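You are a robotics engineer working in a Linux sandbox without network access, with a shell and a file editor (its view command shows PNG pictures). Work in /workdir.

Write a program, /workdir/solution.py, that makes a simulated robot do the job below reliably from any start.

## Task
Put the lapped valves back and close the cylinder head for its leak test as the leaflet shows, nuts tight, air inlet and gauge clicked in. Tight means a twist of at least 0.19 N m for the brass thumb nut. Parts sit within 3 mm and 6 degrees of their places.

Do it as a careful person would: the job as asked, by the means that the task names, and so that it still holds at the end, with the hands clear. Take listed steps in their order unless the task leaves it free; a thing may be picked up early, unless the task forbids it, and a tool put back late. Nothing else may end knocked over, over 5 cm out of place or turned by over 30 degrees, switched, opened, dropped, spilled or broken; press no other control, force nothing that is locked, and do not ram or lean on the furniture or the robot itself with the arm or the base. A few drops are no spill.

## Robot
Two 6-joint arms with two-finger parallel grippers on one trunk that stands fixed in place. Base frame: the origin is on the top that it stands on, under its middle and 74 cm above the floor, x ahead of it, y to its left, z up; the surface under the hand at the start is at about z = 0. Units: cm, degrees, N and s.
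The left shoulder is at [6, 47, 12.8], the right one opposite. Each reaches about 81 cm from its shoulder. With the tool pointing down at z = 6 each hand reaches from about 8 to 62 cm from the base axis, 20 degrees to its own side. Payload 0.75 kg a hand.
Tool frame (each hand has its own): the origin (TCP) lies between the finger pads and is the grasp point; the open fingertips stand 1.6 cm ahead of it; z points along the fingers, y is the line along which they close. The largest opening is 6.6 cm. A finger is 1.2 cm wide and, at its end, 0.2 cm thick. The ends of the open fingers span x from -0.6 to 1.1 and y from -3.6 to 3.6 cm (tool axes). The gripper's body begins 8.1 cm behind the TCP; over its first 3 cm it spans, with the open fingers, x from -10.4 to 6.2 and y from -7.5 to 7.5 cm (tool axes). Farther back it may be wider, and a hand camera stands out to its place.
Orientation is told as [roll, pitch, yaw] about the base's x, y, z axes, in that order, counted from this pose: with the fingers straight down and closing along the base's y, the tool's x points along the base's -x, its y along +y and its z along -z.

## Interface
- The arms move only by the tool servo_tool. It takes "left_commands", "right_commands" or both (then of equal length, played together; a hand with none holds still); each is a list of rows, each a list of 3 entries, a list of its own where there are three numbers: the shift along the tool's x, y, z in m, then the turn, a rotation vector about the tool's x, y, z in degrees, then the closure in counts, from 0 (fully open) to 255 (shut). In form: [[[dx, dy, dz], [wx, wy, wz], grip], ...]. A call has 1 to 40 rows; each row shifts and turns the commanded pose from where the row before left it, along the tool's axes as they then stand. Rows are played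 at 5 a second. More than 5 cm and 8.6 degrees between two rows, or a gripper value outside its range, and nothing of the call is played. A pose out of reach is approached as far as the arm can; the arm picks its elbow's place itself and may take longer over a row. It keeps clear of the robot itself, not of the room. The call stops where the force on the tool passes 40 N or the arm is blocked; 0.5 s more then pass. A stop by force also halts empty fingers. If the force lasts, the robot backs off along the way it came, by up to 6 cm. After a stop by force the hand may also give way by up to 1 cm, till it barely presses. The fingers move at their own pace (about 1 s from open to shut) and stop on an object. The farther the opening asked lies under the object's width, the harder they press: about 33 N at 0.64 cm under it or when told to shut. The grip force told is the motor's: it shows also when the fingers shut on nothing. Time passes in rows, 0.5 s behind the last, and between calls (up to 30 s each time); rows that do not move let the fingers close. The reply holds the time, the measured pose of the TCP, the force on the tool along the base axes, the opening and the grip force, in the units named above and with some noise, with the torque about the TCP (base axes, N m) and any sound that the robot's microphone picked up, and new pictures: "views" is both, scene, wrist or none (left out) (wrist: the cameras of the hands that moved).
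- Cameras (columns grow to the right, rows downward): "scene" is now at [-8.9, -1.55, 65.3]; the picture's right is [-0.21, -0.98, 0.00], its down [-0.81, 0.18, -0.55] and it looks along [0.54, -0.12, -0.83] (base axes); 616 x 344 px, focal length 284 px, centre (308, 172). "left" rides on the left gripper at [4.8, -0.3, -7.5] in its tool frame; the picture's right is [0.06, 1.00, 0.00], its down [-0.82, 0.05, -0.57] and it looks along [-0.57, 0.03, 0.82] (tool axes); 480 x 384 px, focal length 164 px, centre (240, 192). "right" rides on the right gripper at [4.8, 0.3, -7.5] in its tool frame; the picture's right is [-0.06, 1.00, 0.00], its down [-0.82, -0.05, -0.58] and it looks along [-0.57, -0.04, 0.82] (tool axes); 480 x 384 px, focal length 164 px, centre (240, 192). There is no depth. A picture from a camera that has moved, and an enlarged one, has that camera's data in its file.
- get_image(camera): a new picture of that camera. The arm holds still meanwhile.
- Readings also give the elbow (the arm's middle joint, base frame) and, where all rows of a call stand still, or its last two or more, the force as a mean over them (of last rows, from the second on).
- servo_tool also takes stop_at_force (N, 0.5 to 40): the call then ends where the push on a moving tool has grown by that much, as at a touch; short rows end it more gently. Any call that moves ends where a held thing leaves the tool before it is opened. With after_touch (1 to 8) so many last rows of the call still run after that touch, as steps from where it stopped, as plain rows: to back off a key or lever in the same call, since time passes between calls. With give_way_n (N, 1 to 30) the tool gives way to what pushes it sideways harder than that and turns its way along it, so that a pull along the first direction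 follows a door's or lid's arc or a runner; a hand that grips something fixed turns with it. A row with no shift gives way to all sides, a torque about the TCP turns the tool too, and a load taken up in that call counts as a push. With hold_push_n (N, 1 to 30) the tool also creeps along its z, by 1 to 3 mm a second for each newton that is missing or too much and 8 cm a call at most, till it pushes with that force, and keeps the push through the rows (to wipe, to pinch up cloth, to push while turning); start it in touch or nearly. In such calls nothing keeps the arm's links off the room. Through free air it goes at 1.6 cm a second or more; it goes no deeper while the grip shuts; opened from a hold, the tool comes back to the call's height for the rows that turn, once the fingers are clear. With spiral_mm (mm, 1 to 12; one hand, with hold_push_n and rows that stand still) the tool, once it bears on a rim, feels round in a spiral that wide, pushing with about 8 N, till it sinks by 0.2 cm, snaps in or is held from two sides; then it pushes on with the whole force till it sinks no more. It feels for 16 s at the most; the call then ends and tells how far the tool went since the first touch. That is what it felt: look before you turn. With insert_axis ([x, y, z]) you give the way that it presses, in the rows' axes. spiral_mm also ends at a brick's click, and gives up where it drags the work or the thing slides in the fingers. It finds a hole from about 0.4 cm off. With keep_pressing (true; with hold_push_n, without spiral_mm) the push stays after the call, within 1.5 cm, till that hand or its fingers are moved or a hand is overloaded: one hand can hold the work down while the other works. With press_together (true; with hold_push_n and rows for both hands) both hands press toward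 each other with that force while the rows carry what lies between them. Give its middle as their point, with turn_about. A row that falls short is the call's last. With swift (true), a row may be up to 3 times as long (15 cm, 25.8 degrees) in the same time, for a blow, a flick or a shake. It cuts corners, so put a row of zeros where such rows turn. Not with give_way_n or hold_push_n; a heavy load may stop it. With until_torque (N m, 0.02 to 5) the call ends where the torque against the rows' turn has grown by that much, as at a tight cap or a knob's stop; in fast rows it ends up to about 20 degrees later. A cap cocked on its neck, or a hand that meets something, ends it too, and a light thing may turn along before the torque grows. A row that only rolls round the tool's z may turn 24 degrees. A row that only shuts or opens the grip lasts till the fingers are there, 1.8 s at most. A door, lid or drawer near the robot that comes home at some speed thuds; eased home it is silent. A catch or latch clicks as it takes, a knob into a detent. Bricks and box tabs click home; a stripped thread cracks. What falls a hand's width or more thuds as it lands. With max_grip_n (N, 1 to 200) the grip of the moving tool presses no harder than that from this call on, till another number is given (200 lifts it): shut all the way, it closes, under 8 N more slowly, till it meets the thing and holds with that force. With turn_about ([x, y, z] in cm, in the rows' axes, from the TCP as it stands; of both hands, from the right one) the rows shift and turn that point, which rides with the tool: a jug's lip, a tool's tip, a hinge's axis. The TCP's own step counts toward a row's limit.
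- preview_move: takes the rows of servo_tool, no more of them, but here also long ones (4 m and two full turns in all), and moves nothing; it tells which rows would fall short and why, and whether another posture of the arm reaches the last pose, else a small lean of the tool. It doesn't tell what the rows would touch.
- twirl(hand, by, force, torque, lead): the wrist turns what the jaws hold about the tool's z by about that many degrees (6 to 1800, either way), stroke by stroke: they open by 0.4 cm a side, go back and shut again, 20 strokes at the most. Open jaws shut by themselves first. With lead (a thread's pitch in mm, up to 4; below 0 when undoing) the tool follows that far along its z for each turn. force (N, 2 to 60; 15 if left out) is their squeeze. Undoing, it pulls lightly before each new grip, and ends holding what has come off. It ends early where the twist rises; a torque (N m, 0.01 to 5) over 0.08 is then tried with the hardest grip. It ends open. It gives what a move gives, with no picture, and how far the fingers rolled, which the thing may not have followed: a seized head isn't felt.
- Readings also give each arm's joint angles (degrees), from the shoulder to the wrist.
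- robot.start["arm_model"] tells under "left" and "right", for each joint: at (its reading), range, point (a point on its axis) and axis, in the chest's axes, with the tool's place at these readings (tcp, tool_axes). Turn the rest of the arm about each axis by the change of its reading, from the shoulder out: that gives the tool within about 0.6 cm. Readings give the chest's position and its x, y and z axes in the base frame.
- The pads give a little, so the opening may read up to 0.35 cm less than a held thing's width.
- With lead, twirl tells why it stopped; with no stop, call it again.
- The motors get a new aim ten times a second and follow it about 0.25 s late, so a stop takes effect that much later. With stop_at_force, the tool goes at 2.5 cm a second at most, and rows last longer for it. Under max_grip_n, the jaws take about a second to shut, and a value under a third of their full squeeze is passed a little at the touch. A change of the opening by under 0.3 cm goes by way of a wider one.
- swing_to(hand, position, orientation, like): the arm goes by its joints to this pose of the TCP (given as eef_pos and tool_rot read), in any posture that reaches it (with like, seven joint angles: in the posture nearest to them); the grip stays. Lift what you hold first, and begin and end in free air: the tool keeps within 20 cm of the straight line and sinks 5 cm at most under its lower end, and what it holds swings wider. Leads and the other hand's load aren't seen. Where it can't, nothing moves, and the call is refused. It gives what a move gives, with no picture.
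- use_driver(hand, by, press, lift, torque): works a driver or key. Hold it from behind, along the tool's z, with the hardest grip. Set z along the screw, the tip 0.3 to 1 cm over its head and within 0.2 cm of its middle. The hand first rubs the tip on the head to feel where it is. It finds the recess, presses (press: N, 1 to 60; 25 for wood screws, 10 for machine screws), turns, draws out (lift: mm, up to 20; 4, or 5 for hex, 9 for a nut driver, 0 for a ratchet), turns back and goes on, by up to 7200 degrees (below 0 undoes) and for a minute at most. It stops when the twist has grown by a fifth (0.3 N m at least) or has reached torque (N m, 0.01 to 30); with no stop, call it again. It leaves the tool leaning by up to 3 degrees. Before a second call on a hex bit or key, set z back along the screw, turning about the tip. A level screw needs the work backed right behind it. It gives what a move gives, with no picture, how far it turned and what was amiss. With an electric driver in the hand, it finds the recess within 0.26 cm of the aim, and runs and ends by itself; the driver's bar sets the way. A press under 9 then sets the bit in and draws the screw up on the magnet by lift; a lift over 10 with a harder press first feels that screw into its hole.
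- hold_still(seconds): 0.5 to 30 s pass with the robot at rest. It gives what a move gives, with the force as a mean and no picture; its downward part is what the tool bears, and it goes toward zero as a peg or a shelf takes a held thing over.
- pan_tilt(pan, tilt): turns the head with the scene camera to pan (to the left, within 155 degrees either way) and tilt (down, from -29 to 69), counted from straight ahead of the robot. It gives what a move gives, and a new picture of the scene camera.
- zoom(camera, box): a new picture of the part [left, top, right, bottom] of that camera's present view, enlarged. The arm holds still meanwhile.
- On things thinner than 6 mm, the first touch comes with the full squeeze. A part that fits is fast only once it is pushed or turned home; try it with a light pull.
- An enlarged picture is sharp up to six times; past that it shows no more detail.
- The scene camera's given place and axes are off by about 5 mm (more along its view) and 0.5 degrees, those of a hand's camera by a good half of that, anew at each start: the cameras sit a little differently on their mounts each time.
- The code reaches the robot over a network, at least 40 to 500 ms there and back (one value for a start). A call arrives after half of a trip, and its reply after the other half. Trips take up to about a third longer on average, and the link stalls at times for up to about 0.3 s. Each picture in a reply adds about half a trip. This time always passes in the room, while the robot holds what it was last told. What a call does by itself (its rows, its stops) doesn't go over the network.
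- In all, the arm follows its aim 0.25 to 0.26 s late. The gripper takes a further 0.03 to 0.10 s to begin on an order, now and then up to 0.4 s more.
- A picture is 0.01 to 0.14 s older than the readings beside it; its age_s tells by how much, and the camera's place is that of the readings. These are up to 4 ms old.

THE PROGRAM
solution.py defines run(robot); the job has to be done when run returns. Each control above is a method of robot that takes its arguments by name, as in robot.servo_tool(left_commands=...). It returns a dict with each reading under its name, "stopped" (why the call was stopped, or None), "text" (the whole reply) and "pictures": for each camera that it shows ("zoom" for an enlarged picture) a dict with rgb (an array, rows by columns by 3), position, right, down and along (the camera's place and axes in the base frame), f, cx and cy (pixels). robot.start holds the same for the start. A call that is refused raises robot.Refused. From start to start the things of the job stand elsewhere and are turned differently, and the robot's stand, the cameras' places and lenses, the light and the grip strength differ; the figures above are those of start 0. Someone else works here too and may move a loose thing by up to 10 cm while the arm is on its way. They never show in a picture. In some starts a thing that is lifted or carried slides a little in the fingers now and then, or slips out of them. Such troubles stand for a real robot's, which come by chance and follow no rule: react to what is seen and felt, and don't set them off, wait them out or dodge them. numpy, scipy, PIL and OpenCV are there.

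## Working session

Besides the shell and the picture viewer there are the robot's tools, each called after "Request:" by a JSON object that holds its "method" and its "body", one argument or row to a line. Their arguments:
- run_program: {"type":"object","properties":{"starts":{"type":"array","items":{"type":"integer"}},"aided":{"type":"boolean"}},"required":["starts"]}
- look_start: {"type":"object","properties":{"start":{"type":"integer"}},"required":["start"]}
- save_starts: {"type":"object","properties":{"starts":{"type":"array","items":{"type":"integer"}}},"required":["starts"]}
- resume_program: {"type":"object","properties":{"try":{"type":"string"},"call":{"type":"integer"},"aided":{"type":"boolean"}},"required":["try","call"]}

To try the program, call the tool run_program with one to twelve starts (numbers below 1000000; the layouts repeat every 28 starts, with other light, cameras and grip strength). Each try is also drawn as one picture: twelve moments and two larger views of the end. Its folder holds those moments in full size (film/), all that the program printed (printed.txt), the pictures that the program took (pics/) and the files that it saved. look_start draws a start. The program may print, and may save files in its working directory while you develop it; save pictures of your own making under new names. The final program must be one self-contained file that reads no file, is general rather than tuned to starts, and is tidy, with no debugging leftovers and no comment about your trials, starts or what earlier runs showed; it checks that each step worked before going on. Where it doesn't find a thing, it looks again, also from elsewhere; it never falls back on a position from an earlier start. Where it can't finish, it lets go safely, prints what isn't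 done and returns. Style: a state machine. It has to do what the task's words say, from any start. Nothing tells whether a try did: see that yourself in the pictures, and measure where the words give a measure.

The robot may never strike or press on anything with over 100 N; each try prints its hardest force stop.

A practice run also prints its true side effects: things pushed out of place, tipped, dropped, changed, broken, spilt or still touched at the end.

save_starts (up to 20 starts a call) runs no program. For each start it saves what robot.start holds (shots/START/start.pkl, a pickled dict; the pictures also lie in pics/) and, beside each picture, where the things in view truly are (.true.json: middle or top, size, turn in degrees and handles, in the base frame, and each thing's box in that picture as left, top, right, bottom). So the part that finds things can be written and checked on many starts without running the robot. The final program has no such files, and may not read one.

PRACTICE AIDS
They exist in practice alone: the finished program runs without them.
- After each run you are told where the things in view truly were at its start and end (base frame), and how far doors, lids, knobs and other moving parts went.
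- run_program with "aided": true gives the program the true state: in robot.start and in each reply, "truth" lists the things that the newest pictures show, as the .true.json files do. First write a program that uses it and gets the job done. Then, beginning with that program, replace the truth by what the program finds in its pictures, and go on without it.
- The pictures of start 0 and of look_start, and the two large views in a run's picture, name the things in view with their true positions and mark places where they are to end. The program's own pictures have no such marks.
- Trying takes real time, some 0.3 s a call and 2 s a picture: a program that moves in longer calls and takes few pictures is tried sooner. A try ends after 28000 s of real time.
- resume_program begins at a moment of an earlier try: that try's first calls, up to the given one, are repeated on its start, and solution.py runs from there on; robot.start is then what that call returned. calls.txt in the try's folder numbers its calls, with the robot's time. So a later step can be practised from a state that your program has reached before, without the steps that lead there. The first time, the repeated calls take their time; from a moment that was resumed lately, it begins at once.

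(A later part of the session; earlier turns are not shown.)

```bash
cd /workdir && cat src/80_plan.py src/30_edges.py
```

```text
# --------------------------------------------------------------------------------------------
# Planning: which hand takes a thing, and how, so that it can also put it in its place
# --------------------------------------------------------------------------------------------


class Seat:
    """A place for a part, in the head's frame.

    heights, over that place: where the hand looks before it goes in, where the part is lined up,
    where it first meets what guides it, and the highest and lowest at which it is let go.
    leans: the least, best and greatest lean of the hand from the part's axis.
    evidence: the share of the part's edges that must show when it is there.
    """

    def __init__(self, name, kind, placed, heights, leans, pad=PAD_MIDDLE, grips=None):
        self.name, self.kind, self.pose, self.leans, self.pad, self.grips = name, kind, placed, leans, pad, grips
        self.look, self.hover, self.entry, self.highest, self.lowest = heights
        self.evidence = 0.3 if kind in (DOWELS, NUTS, *PLUGS) else 0.5

    def holds(self, thing):
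        leans = [lean for lean in np.arange(-135, 136, 7.5) if self.leans[0] <= lean <= self.leans[2]]
        yield from self.kind.holds(thing.pose, leans, self.pad, self.grips)
        if self not in SEATS:
            yield from self.kind.end_holds(thing.pose, self.pad)

    def lean_cost(self, hold):
        if self.leans[1] is None:
            return 0
        foot_hidden = self.kind is GAUGES and 15 <= hold.lean <= 45
        return min(((hold.lean - self.leans[1]) / 25) ** 2, 2 + abs(hold.lean) / 60) + foot_hidden


VALVE_HEIGHTS, PORT_HEIGHTS = (8.0, 4.9, 4.0, 3.3, 2.1), (2.1, 1.5, 1.1, 0, 0)
SEATS = ([Seat("large valve", LARGE, pose([1.35, 0.3, -7.6]), VALVE_HEIGHTS, (35, 60, 100), grips=1),
          Seat("small valve", SMALL, pose([-1.25, 0.3, -7.6]), VALVE_HEIGHTS, (35, 60, 100), grips=1)]
         + [Seat(f"dowel {k + 1}", DOWELS, pose([x, y, -0.7]), (4.3, 3.7, 3.3, 2.4, 1.2), (-10, 18, 55))
            for k, (x, y) in enumerate(DOWEL_STUDS)]
         + [Seat("seal", SEALS, pose(), (3.65, 3.05, 2.6, 1.2, 0.6), (-30, 8, 50)),
            Seat("plate", PLATES, pose([0, 0, 0.3]), (3.4, 2.8, 2.3, 0, 0), (-20, 0, 30))]
         + [Seat(f"thumb nut {k + 1}", NUTS, pose([x, y, 1.5]), (2.1, 1.5, 1.1, 0.7, 0.7), (0, 0, 0), 0.1, 1)
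            for k, (x, y) in enumerate(STUDS)]
         + [Seat("air inlet", INLETS, pose([*PORTS[0], 2.0]), PORT_HEIGHTS, (-45, 5, 100)),
            Seat("gauge", GAUGES, pose([*PORTS[1], 2.0]), PORT_HEIGHTS, (-45, 0, 100))])
LOOK_BACK, BARRED, DETOUR = 6.0, 50.0, 4.0


class Plan:
    def __init__(self, cost, hand, thing, hold, seat):
        self.cost, self.hand, self.thing, self.hold, self.seat = cost, hand, thing, hold, seat


def cheapest(plans):
    return min((plan for plan in plans if plan is not None), key=lambda plan: plan.cost, default=None)


def backed(tool, distance):
    return tool @ pose([0, 0, -distance])


def lifted(tool):
    return shifted(backed(tool, 1.5), 0.7 * EZ)


def open_gap(width):
    return min(width + 1.4, FULL_GAP)


def passage_cost(hand, stops, obstacles):
    """What it costs to pass through these (tool pose, gap); over BARRED where that cannot be done."""
    joints = [hand.joints_for(tool) for tool, _ in stops]
    margin = min(joint_margin(q) for q in joints)
    if margin < 3 or np.abs(np.diff(joints, axis=0)).max(initial=0) > 45:
        return BARRED + 3 + max(3 - margin, 0)
    free = 2.5
    for q, (tool, gap) in zip(joints, stops):
        free = min(free, obstacles.arm_clearance(hand, q, gap, floor=-0.35))
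        if free < 0.12 or apply(tool, finger_points(gap))[:, 2].min() < 0.05:
            return BARRED + 2 + 10 * max(0.12 - free, 0)
    posture = (joints[0][3] / 110) ** 2 + (joints[0][5] / 220) ** 2 + 0.05 * max(45 - joints[0][2], 0)
    return 4 * max(0.7 - free, 0) + 0.2 * max(1.5 - free, 0) + 0.08 * max(15 - margin, 0) + posture


def take_cost(hand, thing, hold, obstacles):
    tool, gap = thing.pose @ hold.tool, open_gap(hold.width)
    if thing.kind.shape.distance(apply(hold.tool, finger_points(hold.width + 0.5))).min() < 0.08:
        return BARRED
    stops = [(tool, gap), (backed(tool, 1.5), gap), (backed(tool, 3.5), gap), (backed(tool, LOOK_BACK), FULL_GAP),
             (lifted(tool), hold.width)]
    return passage_cost(hand, stops, obstacles)


def best_fitting(hand, seat, grip, width, head, obstacles):
    """The cheapest way to seat a part that has the tool at pose grip: (cost, spin, height to let go at)."""
    best = np.inf, 0, seat.highest
    for spin in range(0, 360, 15) if seat.kind.round else (0,):
        tool = head @ seat.pose @ flat(0, 0, 0, spin) @ grip
        askew = 6 * tool[2, 1] ** 2
        for height in np.arange(seat.lowest, seat.highest + 0.01, 0.3):
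            low = shifted(tool, EZ * height)
            stops = [(low, min(width + 0.7, FULL_GAP)), (shifted(tool, EZ * seat.entry), width),
                     (shifted(tool, EZ * (seat.look + 1)), width), (backed(low, 2), min(width + 0.7, FULL_GAP))]
            extra = askew + 0.7 * (height - seat.lowest)
            if extra >= best[0]:
                break
            best = min(best, (passage_cost(hand, stops, obstacles) + extra, spin, height))
    return best


def direct_plan(hands, thing, seat, head, obstacles, bound=BARRED):
    """The cheapest plan under a bound that takes the thing straight to a seat, or None."""
    best, fittings = None, {}
    options = [(hold.cost + seat.lean_cost(hold) + 2 * (hand.side == "left"), hand, hold)
               for hold in seat.holds(thing) for hand in hands]
    for cost, hand, hold in sorted(options, key=lambda option: option[0]):
        if cost + min([fitting for fitting in fittings.values() if best] or [0]) >= bound:
            break
        key = hand.side, hold.style if thing.kind.round else id(hold)
        if cost + fittings.get(key, 0) < bound:
            cost += take_cost(hand, thing, hold, obstacles)
            if cost < bound and key not in fittings:
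                fittings[key] = best_fitting(hand, seat, hold.tool, hold.width, head, obstacles)[0]
            if cost + fittings.get(key, 0) < bound:
                bound = cost + fittings[key]
                best = Plan(bound, hand, thing, hold, seat)
    return best


def free_spot(bench, kind, side, obstacles):
    """A spot of bare bench top in front of the robot, handy for that side's arm and for the right one."""
    spots = np.array([[x, y, 1.0] for x in np.arange(9, 19, 1.5) for y in np.arange(-30, 12, 1.5)])
    room = np.min([thing.distance(spots) for thing in obstacles.things + ROBOT_FEET], 0) - kind.radius
    headroom = np.min([thing.distance(spots + 8 * EZ) for thing in (obstacles.things[0], ROBOT_FEET[2])], 0)
    reach = [np.linalg.norm((spots - SHOULDERS[arm])[:, :2], axis=1) for arm in (side, "right")]
    return spots[np.argmax(np.minimum(room, 4) + 0.4 * np.minimum(headroom, 13)
                           - 0.2 * sum(np.maximum(np.abs(r - 38) - 10, 0) for r in reach))] * [1, 1, 0]


def bench_seat(bench, kind, placed):
    return Seat("bench", kind, inverse(bench.head) @ placed, (2.0, 1.0, 0, 0, 0), (-135, None, 135))


def way_station(bench, hand, load, width):
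    """The handiest place on the bench to lay down what a hand holds."""
    kind, obstacles = load.kind, bench.obstacles()
    spot = free_spot(bench, kind, hand.side, obstacles)
    seats = [bench_seat(bench, kind, flat(*spot, angle) @ kind.lying(tilt))
             for tilt in kind.tilts if tilt in (0, 90) or kind in VALVES for angle in range(-135, 181, 45)]
    return min(seats, key=lambda seat: best_fitting(hand, seat, load.into, width, bench.head, obstacles)[0])


def stopovers(bench, thing, seat, hands, obstacles):
    """Places on the bench for a part on its way to a seat, each with what the rest of the way costs."""
    kind, found = thing.kind, []
    tilts = [tilt for tilt in kind.tilts if kind in VALVES or tilt == 0 or tilt == 90 and thing.tilt > 45]
    for hand, tilt in itertools.product(hands, tilts):
        spot = free_spot(bench, kind, hand.side, obstacles)
        for angle in (0,) if kind.round and tilt == 0 else range(-135, -44, 45) if kind.round else range(0, 360, 45):
            placed = flat(*spot, angle) @ kind.lying(tilt)
            onward = direct_plan(hands[:1], Thing(kind, placed), seat, bench.head, obstacles, 12)
            helps = tilt == 90 and (thing.tilt > 120 or np.linalg.norm(thing.middle - spot) > 6)
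            rest = onward.cost if onward else 12 if helps else None
            if rest is not None:
                found.append((rest, hand, bench_seat(bench, kind, placed)))
    return sorted(found, key=lambda entry: entry[0])


def detour(hands, thing, seat, bench, best=None):
    """The best plan that takes a thing to a handier place on the bench, if it beats the best one so far."""
    obstacles = bench.obstacles(thing)
    for rest, hand, stop in stopovers(bench, thing, seat, hands, obstacles):
        bound = (BARRED if best is None else best.cost) - rest - DETOUR
        plan = direct_plan([hand], thing, stop, bench.head, obstacles, bound)
        if plan is not None:
            plan.cost += rest + DETOUR
            best = plan
    return best


def plan_for(hands, thing, seat, bench):
    """The best first move that brings a thing toward a seat: straight there, or by way of the bench."""
    best = direct_plan(hands, thing, seat, bench.head, bench.obstacles(thing))
    return best if best is not None and best.cost < 2 * DETOUR else detour(hands, thing, seat, bench, best)


def clearing_plan(hands, thing, bench):
    """A plan that takes a small part out of the way of this one, or None."""
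    seats = {seat.kind: seat for seat in SEATS if seat.kind.round}
    return cheapest(detour(hands, other, seats[kind], bench) for kind in seats for other in bench.candidates(kind)
                    if other is not thing and other.merit > 0.45 and other.distance(thing.corners).min() < 3.5)
# --------------------------------------------------------------------------------------------
# Pictures, and the fitting of a shape's edges to them
# --------------------------------------------------------------------------------------------


class View:
    """A picture with its camera's pose in the frame in which things are to be measured."""

    BINS = 8

    def __init__(self, picture, camera=None, hidden=None):
        self.rgb = picture["rgb"]
        self.f = picture["f"]
        self.centre = np.array([picture["cx"], picture["cy"]]) - 0.5
        self.size = np.array(self.rgb.shape[1::-1])
        self.camera = camera_pose(picture) if camera is None else camera
        self.hidden = np.zeros(self.rgb.shape[:2], np.uint8) if hidden is None else hidden
        self.hidden[[0, 1, -2, -1]] = self.hidden[:, [0, 1, -2, -1]] = 1
        self.responses, self.tints = {}, {}

    def lab(self):
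        return cv2.GaussianBlur(cv2.cvtColor(self.rgb.astype(np.float32) / 255, cv2.COLOR_RGB2Lab), (0, 0), 1.0)

    def slopes(self):
        """The colours' gradients to the right and downward."""
        return [cv2.Scharr(self.lab, -1, *way, scale=1 / 32) for way in ((1, 0), (0, 1))]

    def grain(self):
        energy = np.linalg.norm(np.hstack([slope[::3, ::3][self.hidden[::3, ::3] == 0] for slope in self.slopes]), axis=1)
        return max(float(np.percentile(np.r_[energy, 1.0], 30)), 0.1)

    @property
    def eye(self):
        return self.camera[:3, 3]

    def project(self, points):
        local = (np.asarray(points, float) - self.eye) @ self.camera[:3, :3]
        return self.f * local[..., :2] / np.maximum(local[..., 2:], 0.1) + self.centre

    def rays(self, pixels):
        local = (np.asarray(pixels, float) - self.centre) / self.f
        return unit(np.concatenate([local, np.ones_like(local[..., :1])], -1) @ self.camera[:3, :3].T)

    def on_plane(self, pixels, z):
        rays = self.rays(pixels)
        return self.eye + rays * (z - self.eye[2]) / np.minimum(rays[..., 2:], -0.05)

    def scale_at(self, point):
        """Pixels per cm."""
        return self.f / max((point - self.eye) @ self.camera[:3, 2], 1.0)

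    def cover(self, mask, points, margin):
        """Mark in a mask what lies behind the convex body with these corners."""
        hull = cv2.convexHull(np.round(self.project(points)).clip(-20000, 20000).astype(np.int32))
        cv2.fillConvexPoly(mask, hull, 1)
        cv2.polylines(mask, [hull], True, 1, 2 * int(margin) + 1)

    def hide(self, points, margin=3):
        self.cover(self.hidden, points, margin)

    def lookup(self, image, pixels):
        at = np.clip(np.rint(pixels), 0, self.size - 1).astype(int)
        return image[at[..., 1], at[..., 0]]

    def shows(self, pixels):
        return self.lookup(self.hidden, pixels) == 0

    def response(self, slack, step=1):
        """For each direction, and each step-th pixel, how well an edge within slack pixels has that normal."""
        if (slack, step) not in self.responses:
            dx, dy = self.slopes
            xx, yy, xy = (np.einsum("ijk,ijk->ij", a, b) for a, b in ((dx, dx), (dy, dy), (dx, dy)))
            strength = (xx + yy) / (xx + yy + (4 * self.grain) ** 2) * (self.hidden == 0)
            normal = 0.5 * np.arctan2(2 * xy, xx - yy)
            disc, layers = cv2.getStructuringElement(cv2.MORPH_ELLIPSE, (2 * slack + 1, 2 * slack + 1)), []
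            for k in range(self.BINS):
                layer = cv2.dilate(strength * cv2.pow(np.cos(normal - np.pi * k / self.BINS), 16), disc)
                layer -= cv2.blur(layer, (8 * slack + 17,) * 2)
                layers.append(layer[::step, ::step] * (self.hidden[::step, ::step] == 0))
            self.responses[slack, step] = np.array(layers)
        return self.responses[slack, step]

    def find_edges(self, pixels, normals, signs, reach):
        """Offset of the likeliest edge along each normal, and its weight from 0 to 1."""
        steps = np.arange(-np.ceil(reach) - 1, np.ceil(reach) + 1.1, dtype=np.float32)
        at = (pixels[:, None] + steps[None, :, None] * normals[:, None]).astype(np.float32)
        dx, dy = (cv2.remap(d, at[..., 0], at[..., 1], cv2.INTER_LINEAR) for d in self.slopes)
        across = dx * normals[:, None, :1] + dy * normals[:, None, 1:]
        power = (across ** 2).sum(-1)
        height = np.sqrt(power)
        quality = (power / ((dx ** 2 + dy ** 2).sum(-1) + 1e-9)) ** 4 * power / (power + (4 * self.grain) ** 2)
        quality *= (across[..., 0] * signs[:, None] >= 0) * self.shows(at)
        peak = (height[:, 1:-1] >= height[:, :-2]) & (height[:, 1:-1] > height[:, 2:])
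        merit = (quality * height ** 0.3 * np.exp(-(steps / reach) ** 2))[:, 1:-1] * peak
        row, best = np.arange(len(pixels)), merit.argmax(1) + 1
        before, top, after = height[row, best - 1], height[row, best], height[row, best + 1]
        fraction = np.clip(0.5 * (after - before) / np.maximum(2 * top - before - after, 1e-6), -0.5, 0.5)
        return steps[best] + fraction, quality[row, best] * (merit.max(1) > 0)


def camera_pose(picture):
    axes = np.array([picture["right"], picture["down"], picture["along"]]).T
    return pose(picture["position"], Rotation.from_matrix(axes).as_matrix())


def outline(shape, placed, view):
    """The edges of a placed shape that the view can show: points, pixels, normals and signs."""
    points, tangents, signs = shape.edges(apply(inverse(placed), view.eye))
    world = apply(placed, points)
    pixels = view.project(world)
    along = view.project(apply(placed, points + 0.01 * tangents)) - pixels
    keep = view.shows(pixels) & (np.linalg.norm(along, axis=1) > 1e-3 * view.scale_at(placed[:3, 3]))
    normals = unit(along[keep]) @ [[0.0, 1.0], [-1.0, 0.0]]
    return points[keep], pixels[keep], normals, signs[keep]


def edge_terms(shape, placed, view, reach):
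    """Offsets of the picture's edges, their weights, and how a nudge of the shape moves them."""
    points, pixels, normals, signs = outline(shape, placed, view)
    if len(points) == 0:
        return np.zeros(0), np.zeros(0), np.zeros((0, 6))
    offsets, weights = view.find_edges(pixels, normals, signs, reach)
    to_camera = inverse(view.camera) @ placed
    local = apply(to_camera, points)
    depth = np.maximum(local[:, 2:], 0.1)
    slope = np.hstack([normals, -(normals * local[:, :2]).sum(1, keepdims=True) / depth]) * view.f / depth
    slope = slope @ to_camera[:3, :3]
    return offsets, weights, np.hstack([slope, np.radians(np.cross(points, slope))])


def leeway(shift, twist, frame=None):
    """Stiffness that holds a pose within these spreads along and about the axes of a frame on it."""
    frame = pose() if frame is None else frame
    into = frame[:3, :3].T
    lever = into @ np.radians(np.cross(np.eye(3), frame[:3, 3])).T
    scaled = np.block([[into, lever], [np.zeros((3, 3)), into]])
    scaled /= np.r_[np.broadcast_to(shift, 3), np.broadcast_to(twist, 3)][:, None]
    return scaled.T @ scaled


def fit(shape, guess, views, stiffness, reaches=(8, 6, 4, 3, 2.5, 2, 2), expected=None):
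    """Move the shape till its edges lie on those of the pictures.

    The stiffness ties it to the expected pose (by default the guess). Returns the pose and the
    share of edges that were found on it.
    """
    expected = guess if expected is None else expected
    placed, share = guess, 0.0
    for reach in reaches:
        terms = [edge_terms(shape, placed, view, reach) for view in views]
        offsets, weights, slopes = (np.concatenate(part) for part in zip(*terms))
        if len(offsets) < 12:
            return placed, 0.0
        pull, step = stiffness @ difference(placed, expected), np.zeros(6)
        independent = min(1.0, 25 * len(views) / len(offsets))
        for width in (0.6 * reach, 0.4 * reach, 0.3 * reach):
            misfit = offsets - slopes @ step
            trust = independent * weights / (1 + (misfit / width) ** 2) ** 2 / (0.3 + 0.5 * width ** 2)
            step = np.linalg.solve(slopes.T @ (trust[:, None] * slopes) + stiffness, slopes.T @ (trust * offsets) + pull)
        placed = nudged(placed, step)
        share = float(np.mean(weights * np.exp(-((offsets - slopes @ step) / 1.5) ** 2)))
    return placed, share


def padded(maps, margin):
    """A map, or a pile of them, with a margin of nothing all round."""
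    return np.pad(maps, [(0, 0)] * (maps.ndim - 2) + [(margin, margin)] * 2)


def sweep(shape, placed, view, radius, slack, count=1):
    """Slide the shape's outline over the picture; the best matches as (score, pose)."""
    _, pixels, normals, _ = outline(shape, placed, view)
    if len(pixels) < 12:
        return []
    pixels, normals = pixels[::len(pixels) // 160 + 1], normals[::len(normals) // 160 + 1]
    bins = np.rint(np.arctan2(normals[:, 1], normals[:, 0]) * View.BINS / np.pi).astype(int) % View.BINS
    radius, stride = int(radius), max(int(slack), 1)
    left, top = np.maximum(pixels.min(0).astype(int) - radius, 0)
    right, bottom = pixels.max(0).astype(int) + radius + 2
    response, span = padded(view.response(slack)[:, top:bottom, left:right], radius), 2 * radius + 1
    scores = sum(response[k, y:y + span:stride, x:x + span:stride]
                 for (x, y), k in zip(np.rint(pixels - [left, top]).astype(int), bins)) / len(pixels)
    middle, found = pixels.mean(0), []
    for _ in range(count):
        y, x = np.unravel_index(scores.argmax(), scores.shape)
        swing = turn_between(view.rays(middle), view.rays(middle + np.array([x, y]) * stride - radius))
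        found.append((float(scores[y, x]), pose(view.eye, swing) @ shifted(placed, -view.eye)))
        scores[max(y - 2, 0):y + 3, max(x - 2, 0):x + 3] = -1
    return found
```

```bash
cd /workdir && cat dev/recl.py dev/mm.py dev/lg.sh dev/sum.sh dev/dbg.py; dev/lg.sh 036_start223 "" 400 | sed -n 1,200p | grep -n -i -E "seal|verify|release|insert" | head -40
```

```text
# loader for rec.pkl of runs >= 030
from lib import *
import pickle
KN={k.name:k for k in PARTS+BOARDS+[DECKS,CASTINGS]}
def load_rec(run):
    f=open(glob.glob('/workdir/runs/%s*/rec.pkl'%run)[0],'rb')
    try: return pickle.load(f)
    except Exception:
        f.seek(0); u=pickle._Unpickler(f)
        try: u.load()
        except Exception: pass
        return [x for s in u.metastack+[u.stack] for x in s if isinstance(x,dict) and 'fn' in x]
START=pickle.load(open('/workdir/shots/0/start.pkl','rb'))
class Replay:
    start=START
    def __init__(s,pics): s.pics=list(pics)
    def zoom(s,**k):
        p=dict(s.pics.pop(0)); p['rgb']=cv2.imdecode(p['rgb'],-1); return {'pictures':{'zoom':p}}
def des(x,pics=()):
    if isinstance(x,list): return [des(v,pics) for v in x]
    if not isinstance(x,tuple): return x
    t=x[0]
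    if t=='T': return Thing(KN[x[1]],x[2].copy(),x[3],x[4])
    if t=='K': return KN[x[1]]
    if t=='B':
        b=Bench(); vars(b).update({k:des(v) for k,v in x[1].items()}); b.mistakes=[m for m in b.mistakes if isinstance(m,Thing)]; return b
    if t=='H':
        h=Hand(Replay(pics),x[1]); h.q,h.errors,h.white=x[2].copy(),x[3].copy(),x[5]; h.reply=dict(START); h.reply[x[1]+'_finger_gap']=x[4]; return h
    if t=='O':
        o=Hold.__new__(Hold); vars(o).update(x[1]); return o
    if t=='V':
        return View(dict(rgb=cv2.imdecode(x[1],-1),f=x[3],cx=x[4][0]+.5,cy=x[4][1]+.5),x[5],cv2.imdecode(x[2],-1))
    if t=='U': return tuple(des(v) for v in x[1])
def args_of(r): return des(r['args'],r['pics'])
def runs(*pre): return sorted(os.path.basename(os.path.dirname(f)) for p in pre for f in glob.glob('/workdir/runs/%s*/rec.pkl'%p))
import os
# mm.py cols size run:n run:n ...
import sys,glob,cv2,numpy as np
cols,S=int(sys.argv[1]),int(sys.argv[2]); ims=[]
for a in sys.argv[3:]:
    r,ns=a.split(':')
    for n in ns.split(','):
        f=sorted(glob.glob('/workdir/runs/*%s/d%03d_*.jpg'%(r,int(n))))[-1]; im=cv2.imread(f); k=S/max(im.shape[:2])
        im=cv2.resize(im,None,fx=k,fy=k,interpolation=cv2.INTER_AREA); o=np.zeros((S,S,3),np.uint8); o[:im.shape[0],:im.shape[1]]=im[:S,:S]
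        cv2.putText(o,r[-3:]+':'+n,(3,14),0,0.5,(0,255,255)); ims.append(o)
while len(ims)%cols: ims.append(ims[0]*0)
cv2.imwrite('/workdir/v/a.png',np.vstack([np.hstack(ims[k:k+cols]) for k in range(0,len(ims),cols)]))
#!/bin/bash
# lg.sh run [from-pattern] [lines]
cut -c1-${W:-165} /workdir/runs/$1*/log.txt | grep -v "^CHOOSE\|^GRASP\|^CARRY\|^INSERT\|^RELEASE\|^VERIFY\|^SEARCH\|still\|roll 3[0-9][0-9]" | sed -n "/${2:-SURVEY}/,\$p" | head -${3:-40}
#!/bin/bash
for d in /workdir/runs/$1_*; do L=$d/log.txt; echo "== ${d##*/}: $(grep -c '^SEARCH' $L) search, $(grep -c '^INSERT' $L) insert, $(grep -c '^VERIFY' $L) verify, $(grep -c '^SET_DOWN' $L) setdown, $(grep -c '^TIGHTEN' $L) tighten, $(tail -2 $L | head -1)"; grep -E "NOT FOUND|look2 False|GAP WRONG|HEARD|REFUSED|^[a-z_]+: " $L | cut -c1-110; done


# ======== development wrapper ========
import pickle, time, traceback, builtins
np.set_printoptions(precision=2,suppress=True,linewidth=200)
G=dict(job=None,n=0,views=[],t0=time.time(),calls=0,rec=[],pics=[],truth=[],state='')
LOG=None
def print(*a,loud=False):
    global LOG
    LOG=LOG or open('log.txt','w')
    builtins.print(*a,file=LOG,flush=True)
    if loud or str(a[0]).startswith(('Not done','All parts')): builtins.print(*a)
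def F(v): return '['+' '.join('%.2f'%x for x in np.ravel(v))+']'
def show(tag,view,items,scale=1):
    m=(255*(view.rgb/255.)**0.8).astype(np.uint8)
    m[view.hidden>0]=(m[view.hidden>0]*0.8+np.array([0,0,30])).astype(np.uint8)
    cols=[(0,255,0),(255,0,255),(0,255,255),(255,255,0),(255,0,0)]
    for k,(shape,T) in enumerate(items):
        for u in outline(shape,T,view)[1]:
            cv2.circle(m,tuple(int(v) for v in np.rint(u*16)),10,cols[k%5],-1,cv2.LINE_AA,4)
    cv2.imwrite('d%03d_%s.jpg'%(G['n'],tag),m[...,::-1],[cv2.IMWRITE_JPEG_QUALITY,85]); G['n']+=1
    return 'd%d'%(G['n']-1)
def ser(x):
    if isinstance(x,Thing): return ('T',x.kind.name,x.pose.copy(),x.merit,x.near)
    if isinstance(x,Kind): return ('K',x.name)
    if isinstance(x,Bench): return ('B',{k:ser(v) for k,v in vars(x).items() if k!='spots'})
    if isinstance(x,Hand): return ('H',x.side,x.q.copy(),x.errors.copy(),x.gap,x.white)
    if isinstance(x,Hold): return ('O',dict(vars(x)))
    if isinstance(x,View): return ('V',cv2.imencode('.png',x.rgb)[1],cv2.imencode('.png',x.hidden)[1],x.f,x.centre,x.camera)
    if isinstance(x,list): return [ser(v) for v in x]
    if isinstance(x,tuple): return ('U',[ser(v) for v in x])
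    return x.copy() if isinstance(x,np.ndarray) else x
def wrap_fn(name,after,before=None,record=True):
    old=globals()[name]
    def new(*a,**k):
        b=before(*a,**k) if before else None
        if record: args=ser(list(a)); first=len(G['pics']); n=G['n']
        r=old(*a,**k); after(r,b,*a,**k)
        if record: G['rec'].append(dict(fn=name,n=n,args=args,pics=G['pics'][first:],truth=G['truth'],state=G['state']))
        return r
    globals()[name]=new
def true_off(kind,middle):
    key=kind.name.split()[-1]
    c=[np.array(x['centre']) for x in G['truth'] if key==x['name'].split()[-1] and 'centre' in x]
    return ' true'+F(min((p-middle for p in c),key=np.linalg.norm)) if c else ''
wrap_fn('snapshot',lambda r,b,*a,**k:G['views'].append(r) or G['views'].__delitem__(slice(0,-3)),record=False)
def _a(r,b,hand,bench,thing):
    v,s=r
    if s is None: print('   look: NOT FOUND',thing.kind.name,F(thing.middle),true_off(thing.kind,thing.middle),show('look',v,[(thing.kind.shape,thing.pose)]))
    else: print('   look',s.kind.name,'d',F(s.middle-thing.middle),'z %.2f tilt %.0f merit %.2f'%(s.middle[2],s.tilt,s.merit),show('look',v,[(s.kind.shape,s.pose)]))
wrap_fn('see_part',_a)
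def _a(r,b,hand,bench,thing,v1):
    v=G['views'][-1]
    print('   look2',r,F(thing.middle-b),'%.2f'%fit(thing.kind.shape,thing.pose,[v],leeway(.01,.01),(2,))[1],true_off(thing.kind,thing.middle),show('look2',v,[(thing.kind.shape,thing.pose)]))
wrap_fn('see_part_again',_a,lambda h,b,t,v:t.middle.copy())
def _a(r,b,hand,load,hold):
    v=G['views'][-1]
    print('   held',F(apply(load.pose,hold.centre)-apply(b,hold.centre)),F(turn_of(load.pose@inverse(b))),'%.2f gap %.2f'%(r,hand.gap),true_off(load.kind,apply(hand.tool,load.middle)),show('held',v,[(load.kind.shape,hand.tool@load.pose)]))
wrap_fn('see_load',_a,lambda h,l,o:l.pose.copy())
def _a(r,b,hand,bench,screen):
    v,H=r; shape=Group([bench.assembly()],[(screen.kind.shape,inverse(bench.head)@screen.pose)]); G['site']=r
    if G['state']=='verify': return
    print('   site',F(difference(bench.head,H)),'%.2f n%d'%(fit(shape,H,[v],leeway(.01,.01),(2,))[1],len(outline(shape,H,v)[0])),show('site',v,[(shape,H)]))
wrap_fn('see_head',_a)
def _a(r,b,hand,bench,kind,place,*rest):
    v,H=G['site']
    print('   fitted',F(difference(place,r[0])),'%.2f'%r[1],true_off(kind,apply(H@r[0],kind.middle)),show('fitted',v,[(Group([kind.shape],[(bench.assembly(),inverse(r[0]))]),H@r[0])]))
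wrap_fn('see_fitted',_a)
def _a(r,b,bench,view,white,near):
    new=[t for t in bench.loose if t not in b]
    print('   seen',' | '.join('%s %s t%.0f %.2f'%(t.kind.name,F(t.middle),t.tilt,t.merit) for t in new),'leaf %.1f'%bench.leaflets[1].min(),show('seen',view,[(t.kind.shape,t.pose) for t in new+bench.boards]))
wrap_fn('take_in',_a,lambda bench,*a:list(bench.loose))
def wrap_method(cls,name,after):
    old=getattr(cls,name)
    def new(self,*a,**k):
        try: return old(self,*a,**k)
        finally: after(self,*a,**k)
    setattr(cls,name,new)
def where(tag):
    j=G['job']; h=j.hand; s='   %s'%tag
    if j.load is not None and j.target is not None:
        now=h.tool@j.load.pose; s+=' %s tilt %.1f'%(F(apply(inverse(j.target),now[:3,3]) if j.target[2,2]>0.9 else now[:3,3]-j.target[:3,3]),angle_between(now[:3,2],j.target[:3,2]))
    print(s,'F',F(h.force),h.heard[-12:] if G['state']=='click' else '')
wrap_method(Hand,'trim',lambda s,*a:where('trim'))
wrap_method(Hand,'sink',lambda s,*a:where('sunk'))
wrap_method(Job,'lower_to',lambda s,h,*a:where('down %.1f'%h))
def _l(s,target,*a,**k):
    e=difference(s.tool,target)
    if np.linalg.norm(e[:3])>0.35 or np.linalg.norm(e[3:])>2: print('   line off',F(e),'lag',F(s.lag[:,0]),F(s.lag[:,1]))
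wrap_method(Hand,'line',_l)
def _r(s,angle,gap,**k):
    if angle>0: print('   roll %d q5 %.1f tip %s tw %.2f gap %.2f %.0fN'%(angle,s.q[5],F(apply(s.tool,[0,0,1.6])-G['job'].target[:3,3]),s.twist,s.gap,s.reply[s.side+'_grip_force']),F(s.force),'STOP' if s.reply['stopped'] else '')
wrap_method(Hand,'roll',_r)
def _c(s):
    m=s.misfit(s.hand.errors)
    print('   cal',s.hand.side,len(s.of_fingers),len(s.of_head),'rms %.2f'%np.sqrt(np.mean(m**2)),F(s.hand.errors),s.hand.white)
wrap_method(Calibration,'run',_c)
def state_wrap(name):
    old=getattr(Job,name)
    def new(self):
        G['job']=self; G['state']=name
        t=max(h.reply['clock'] for h in self.hands)
        print('%s t=%.0f c=%d real=%.0f'%(name.upper(),t,G['calls'],time.time()-G['t0']))
        if name=='grasp':
            h=self.hand; p=self.plan; print('   at',F(apply(inverse(h.tool),apply(p.thing.pose,p.hold.centre))-apply(inverse(p.hold.tool),p.hold.centre)),F(h.force))
        if name=='choose': G['rec'].append(dict(fn='choose',n=G['n'],call=G['calls'],args=ser([self.bench,self.hands]),todo=[s.name for s in self.todo],pics=[],truth=G['truth']))
        try: r=old(self)
        except Interrupted: print('   text:',[l for l in self.hand.reply['text'].split('\n') if not l.startswith(('left_','right_','chest','head','clock'))],F(self.hand.tool[:3,3]),F(self.hand.q),F(self.hand.force)); raise
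        except self.robot.Refused as e: print('   REFUSED',e); raise
        except Exception: print(traceback.format_exc(),loud=True); raise
        if name=='choose' and self.plan is not None and r in (State.APPROACH,State.CALIBRATE):
            p=self.plan; print('   plan %s %s -> %s %s lean %.0f z%.1f depth %.2f cost %.1f'%(p.thing.kind.name,F(p.thing.middle),p.seat.name,p.hand.side,p.hold.lean,p.hold.centre[2],p.hold.style[2],p.cost))
        if name=='grasp' and self.load is None: print('   GAP WRONG')
        if t>G.get('limit',1700) or time.time()-G['t0']>2400: print('Not done: dev time limit at',name,len(self.todo),'left'); return State.END
        return r
    setattr(Job,name,new)
for _s in State:
    if _s is not State.END: state_wrap(_s.name.lower())
class Counted:
    def __init__(s,r): s.r=r; s.start=r.start; s.Refused=r.Refused
    def __getattr__(s,n):
        def f(**k):
            G['calls']+=1; r=getattr(s.r,n)(**k)
            if r.get('truth'): G['truth']=r['truth']['things'] if isinstance(r['truth'],dict) else r['truth']
            if n=='zoom' and k['camera']!='scene':
                p=dict(r['pictures']['zoom']); p['rgb']=cv2.imencode('.png',p['rgb'])[1]; G['pics'].append(p)
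            if n=='hold_still' and G['state']=='tighten': print('      still %.2f'%r['right_torque'][2])
            if 'heard' in r.get('text','') and G['state']!='click': print('   HEARD',r['text'].partition('heard')[2].split('\n')[0])
            return r
        return f
def run(robot):
    cv2.setNumThreads(1)
    try: Job(Counted(robot)).run()
    finally: pickle.dump(G['rec'],open('rec.pkl','wb'))
2:   seen seal [37.99 8.77 1.35] t0 0.83 | plate [40.48 -28.04 1.40] t0 0.73 | gauge [29.19 -25.91 2.50] t0 0.70 | thumb nut [7.91 -17.87 1.60] t0 0.76 | thumb nut [42
78:   plan seal [37.99 8.77 1.35] -> seal right lean -15 z0.1 depth 0.45 cost 2.5
80:   look seal d [0.06 0.09 -0.06] z 1.29 tilt 0 merit 0.83 d32
172:Not done: seal, plate, thumb nut 1, thumb nut 2, thumb nut 3, thumb nut 4, air inlet, gauge
```

```bash
cd /workdir && sed -n '/plan seal/,$p' runs/036_start223/log.txt | cut -c1-170 | head -45; python3 dev/mm.py 3 520 036_start223:34,35,36,37,38,39
```

```text
   plan seal [37.99 8.77 1.35] -> seal right lean -15 z0.1 depth 0.45 cost 2.5
APPROACH t=261 c=149 real=308
   look seal d [0.06 0.09 -0.06] z 1.29 tilt 0 merit 0.83 d32
   look2 True [-0.00 -0.01 0.00] 0.80  true[0.15 -0.85 0.11] d33
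   line off [-0.21 0.01 -0.30 0.28 -0.35 -0.30] lag [-0.00 -1.01 -0.30 0.04 0.07 -0.01] [0.14 0.74 0.58 0.20 0.37 0.09]
   line off [-0.22 -0.02 -0.31 0.24 -0.35 -0.11] lag [-0.00 -1.09 -0.33 0.04 0.06 -0.01] [0.14 0.76 0.57 0.20 0.37 0.09]
GRASP t=270 c=156 real=315
   at [0.06 0.13 -0.15] [10.30 16.30 -3.50]
   held [-0.01 0.05 -0.01] [-0.10 -0.12 -0.92] 0.71 gap 1.47  true[0.11 -0.79 -0.00] d34
CARRY t=272 c=159 real=318
   held [-0.04 -0.05 -0.01] [-0.57 0.05 -1.94] 0.66 gap 1.46  true[0.12 -0.78 -0.01] d35
   site [-0.00 -0.01 0.01 -0.01 -0.03 -0.01] 0.63 n179 d36
INSERT t=278 c=162 real=325
   trim [-0.03 0.02 2.93] tilt 0.3 F [-0.50 -0.10 4.00] 
   sunk [0.00 0.03 2.29] tilt 1.1 F [0.40 0.70 6.20] 
   sunk [-0.01 0.00 1.80] tilt 1.8 F [-1.00 -1.60 4.30] 
RELEASE t=282 c=166 real=328
   line off [0.15 -0.03 0.42 -0.04 0.14 -0.60] lag [0.00 -0.86 -0.29 0.05 0.02 -0.01] [0.14 0.77 0.56 0.20 0.37 0.09]
   down 1.2 [-0.03 -0.00 1.64] tilt 0.2 F [6.00 9.30 2.40] 
VERIFY t=286 c=169 real=331
   fitted [-0.02 -0.04 -0.13 -0.36 0.28 -1.05] 0.34  true[0.18 -0.77 1.16] d37
VERIFY t=286 c=170 real=332
   fitted [0.00 -0.06 -0.11 -0.28 -0.00 -0.02] 0.22  true[0.17 -0.75 1.14] d38
VERIFY t=287 c=172 real=333
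   fitted [-0.02 -0.05 -0.13 -0.22 0.13 -1.04] 0.35  true[0.18 -0.78 1.16] d39
CHOOSE t=289 c=174 real=335
SEARCH t=289 c=174 real=335
   seen thumb nut [7.89 -17.94 1.60] t0 0.74 leaf 54.2 d40
CHOOSE t=292 c=176 real=343
SEARCH t=292 c=176 real=343
   seen thumb nut [47.22 -13.47 1.60] t0 0.78 | thumb nut [43.07 -19.30 1.60] t0 0.78 leaf 54.2 d41
CHOOSE t=302 c=178 real=354
SEARCH t=302 c=178 real=354
   seen  leaf 54.2 d42
CHOOSE t=311 c=180 real=363
SEARCH t=311 c=180 real=363
   seen gauge [29.20 -25.96 2.50] t0 0.69 leaf 54.2 d43
CHOOSE t=320 c=182 real=375
SEARCH t=320 c=182 real=375
   seen  leaf 54.2 d44
CHOOSE t=332 c=184 real=383
SEARCH t=332 c=184 real=383
   seen thumb nut [7.88 -17.94 1.60] t0 0.77 leaf 54.2 d45
CHOOSE t=340 c=186 real=397
SEARCH t=340 c=186 real=397
```

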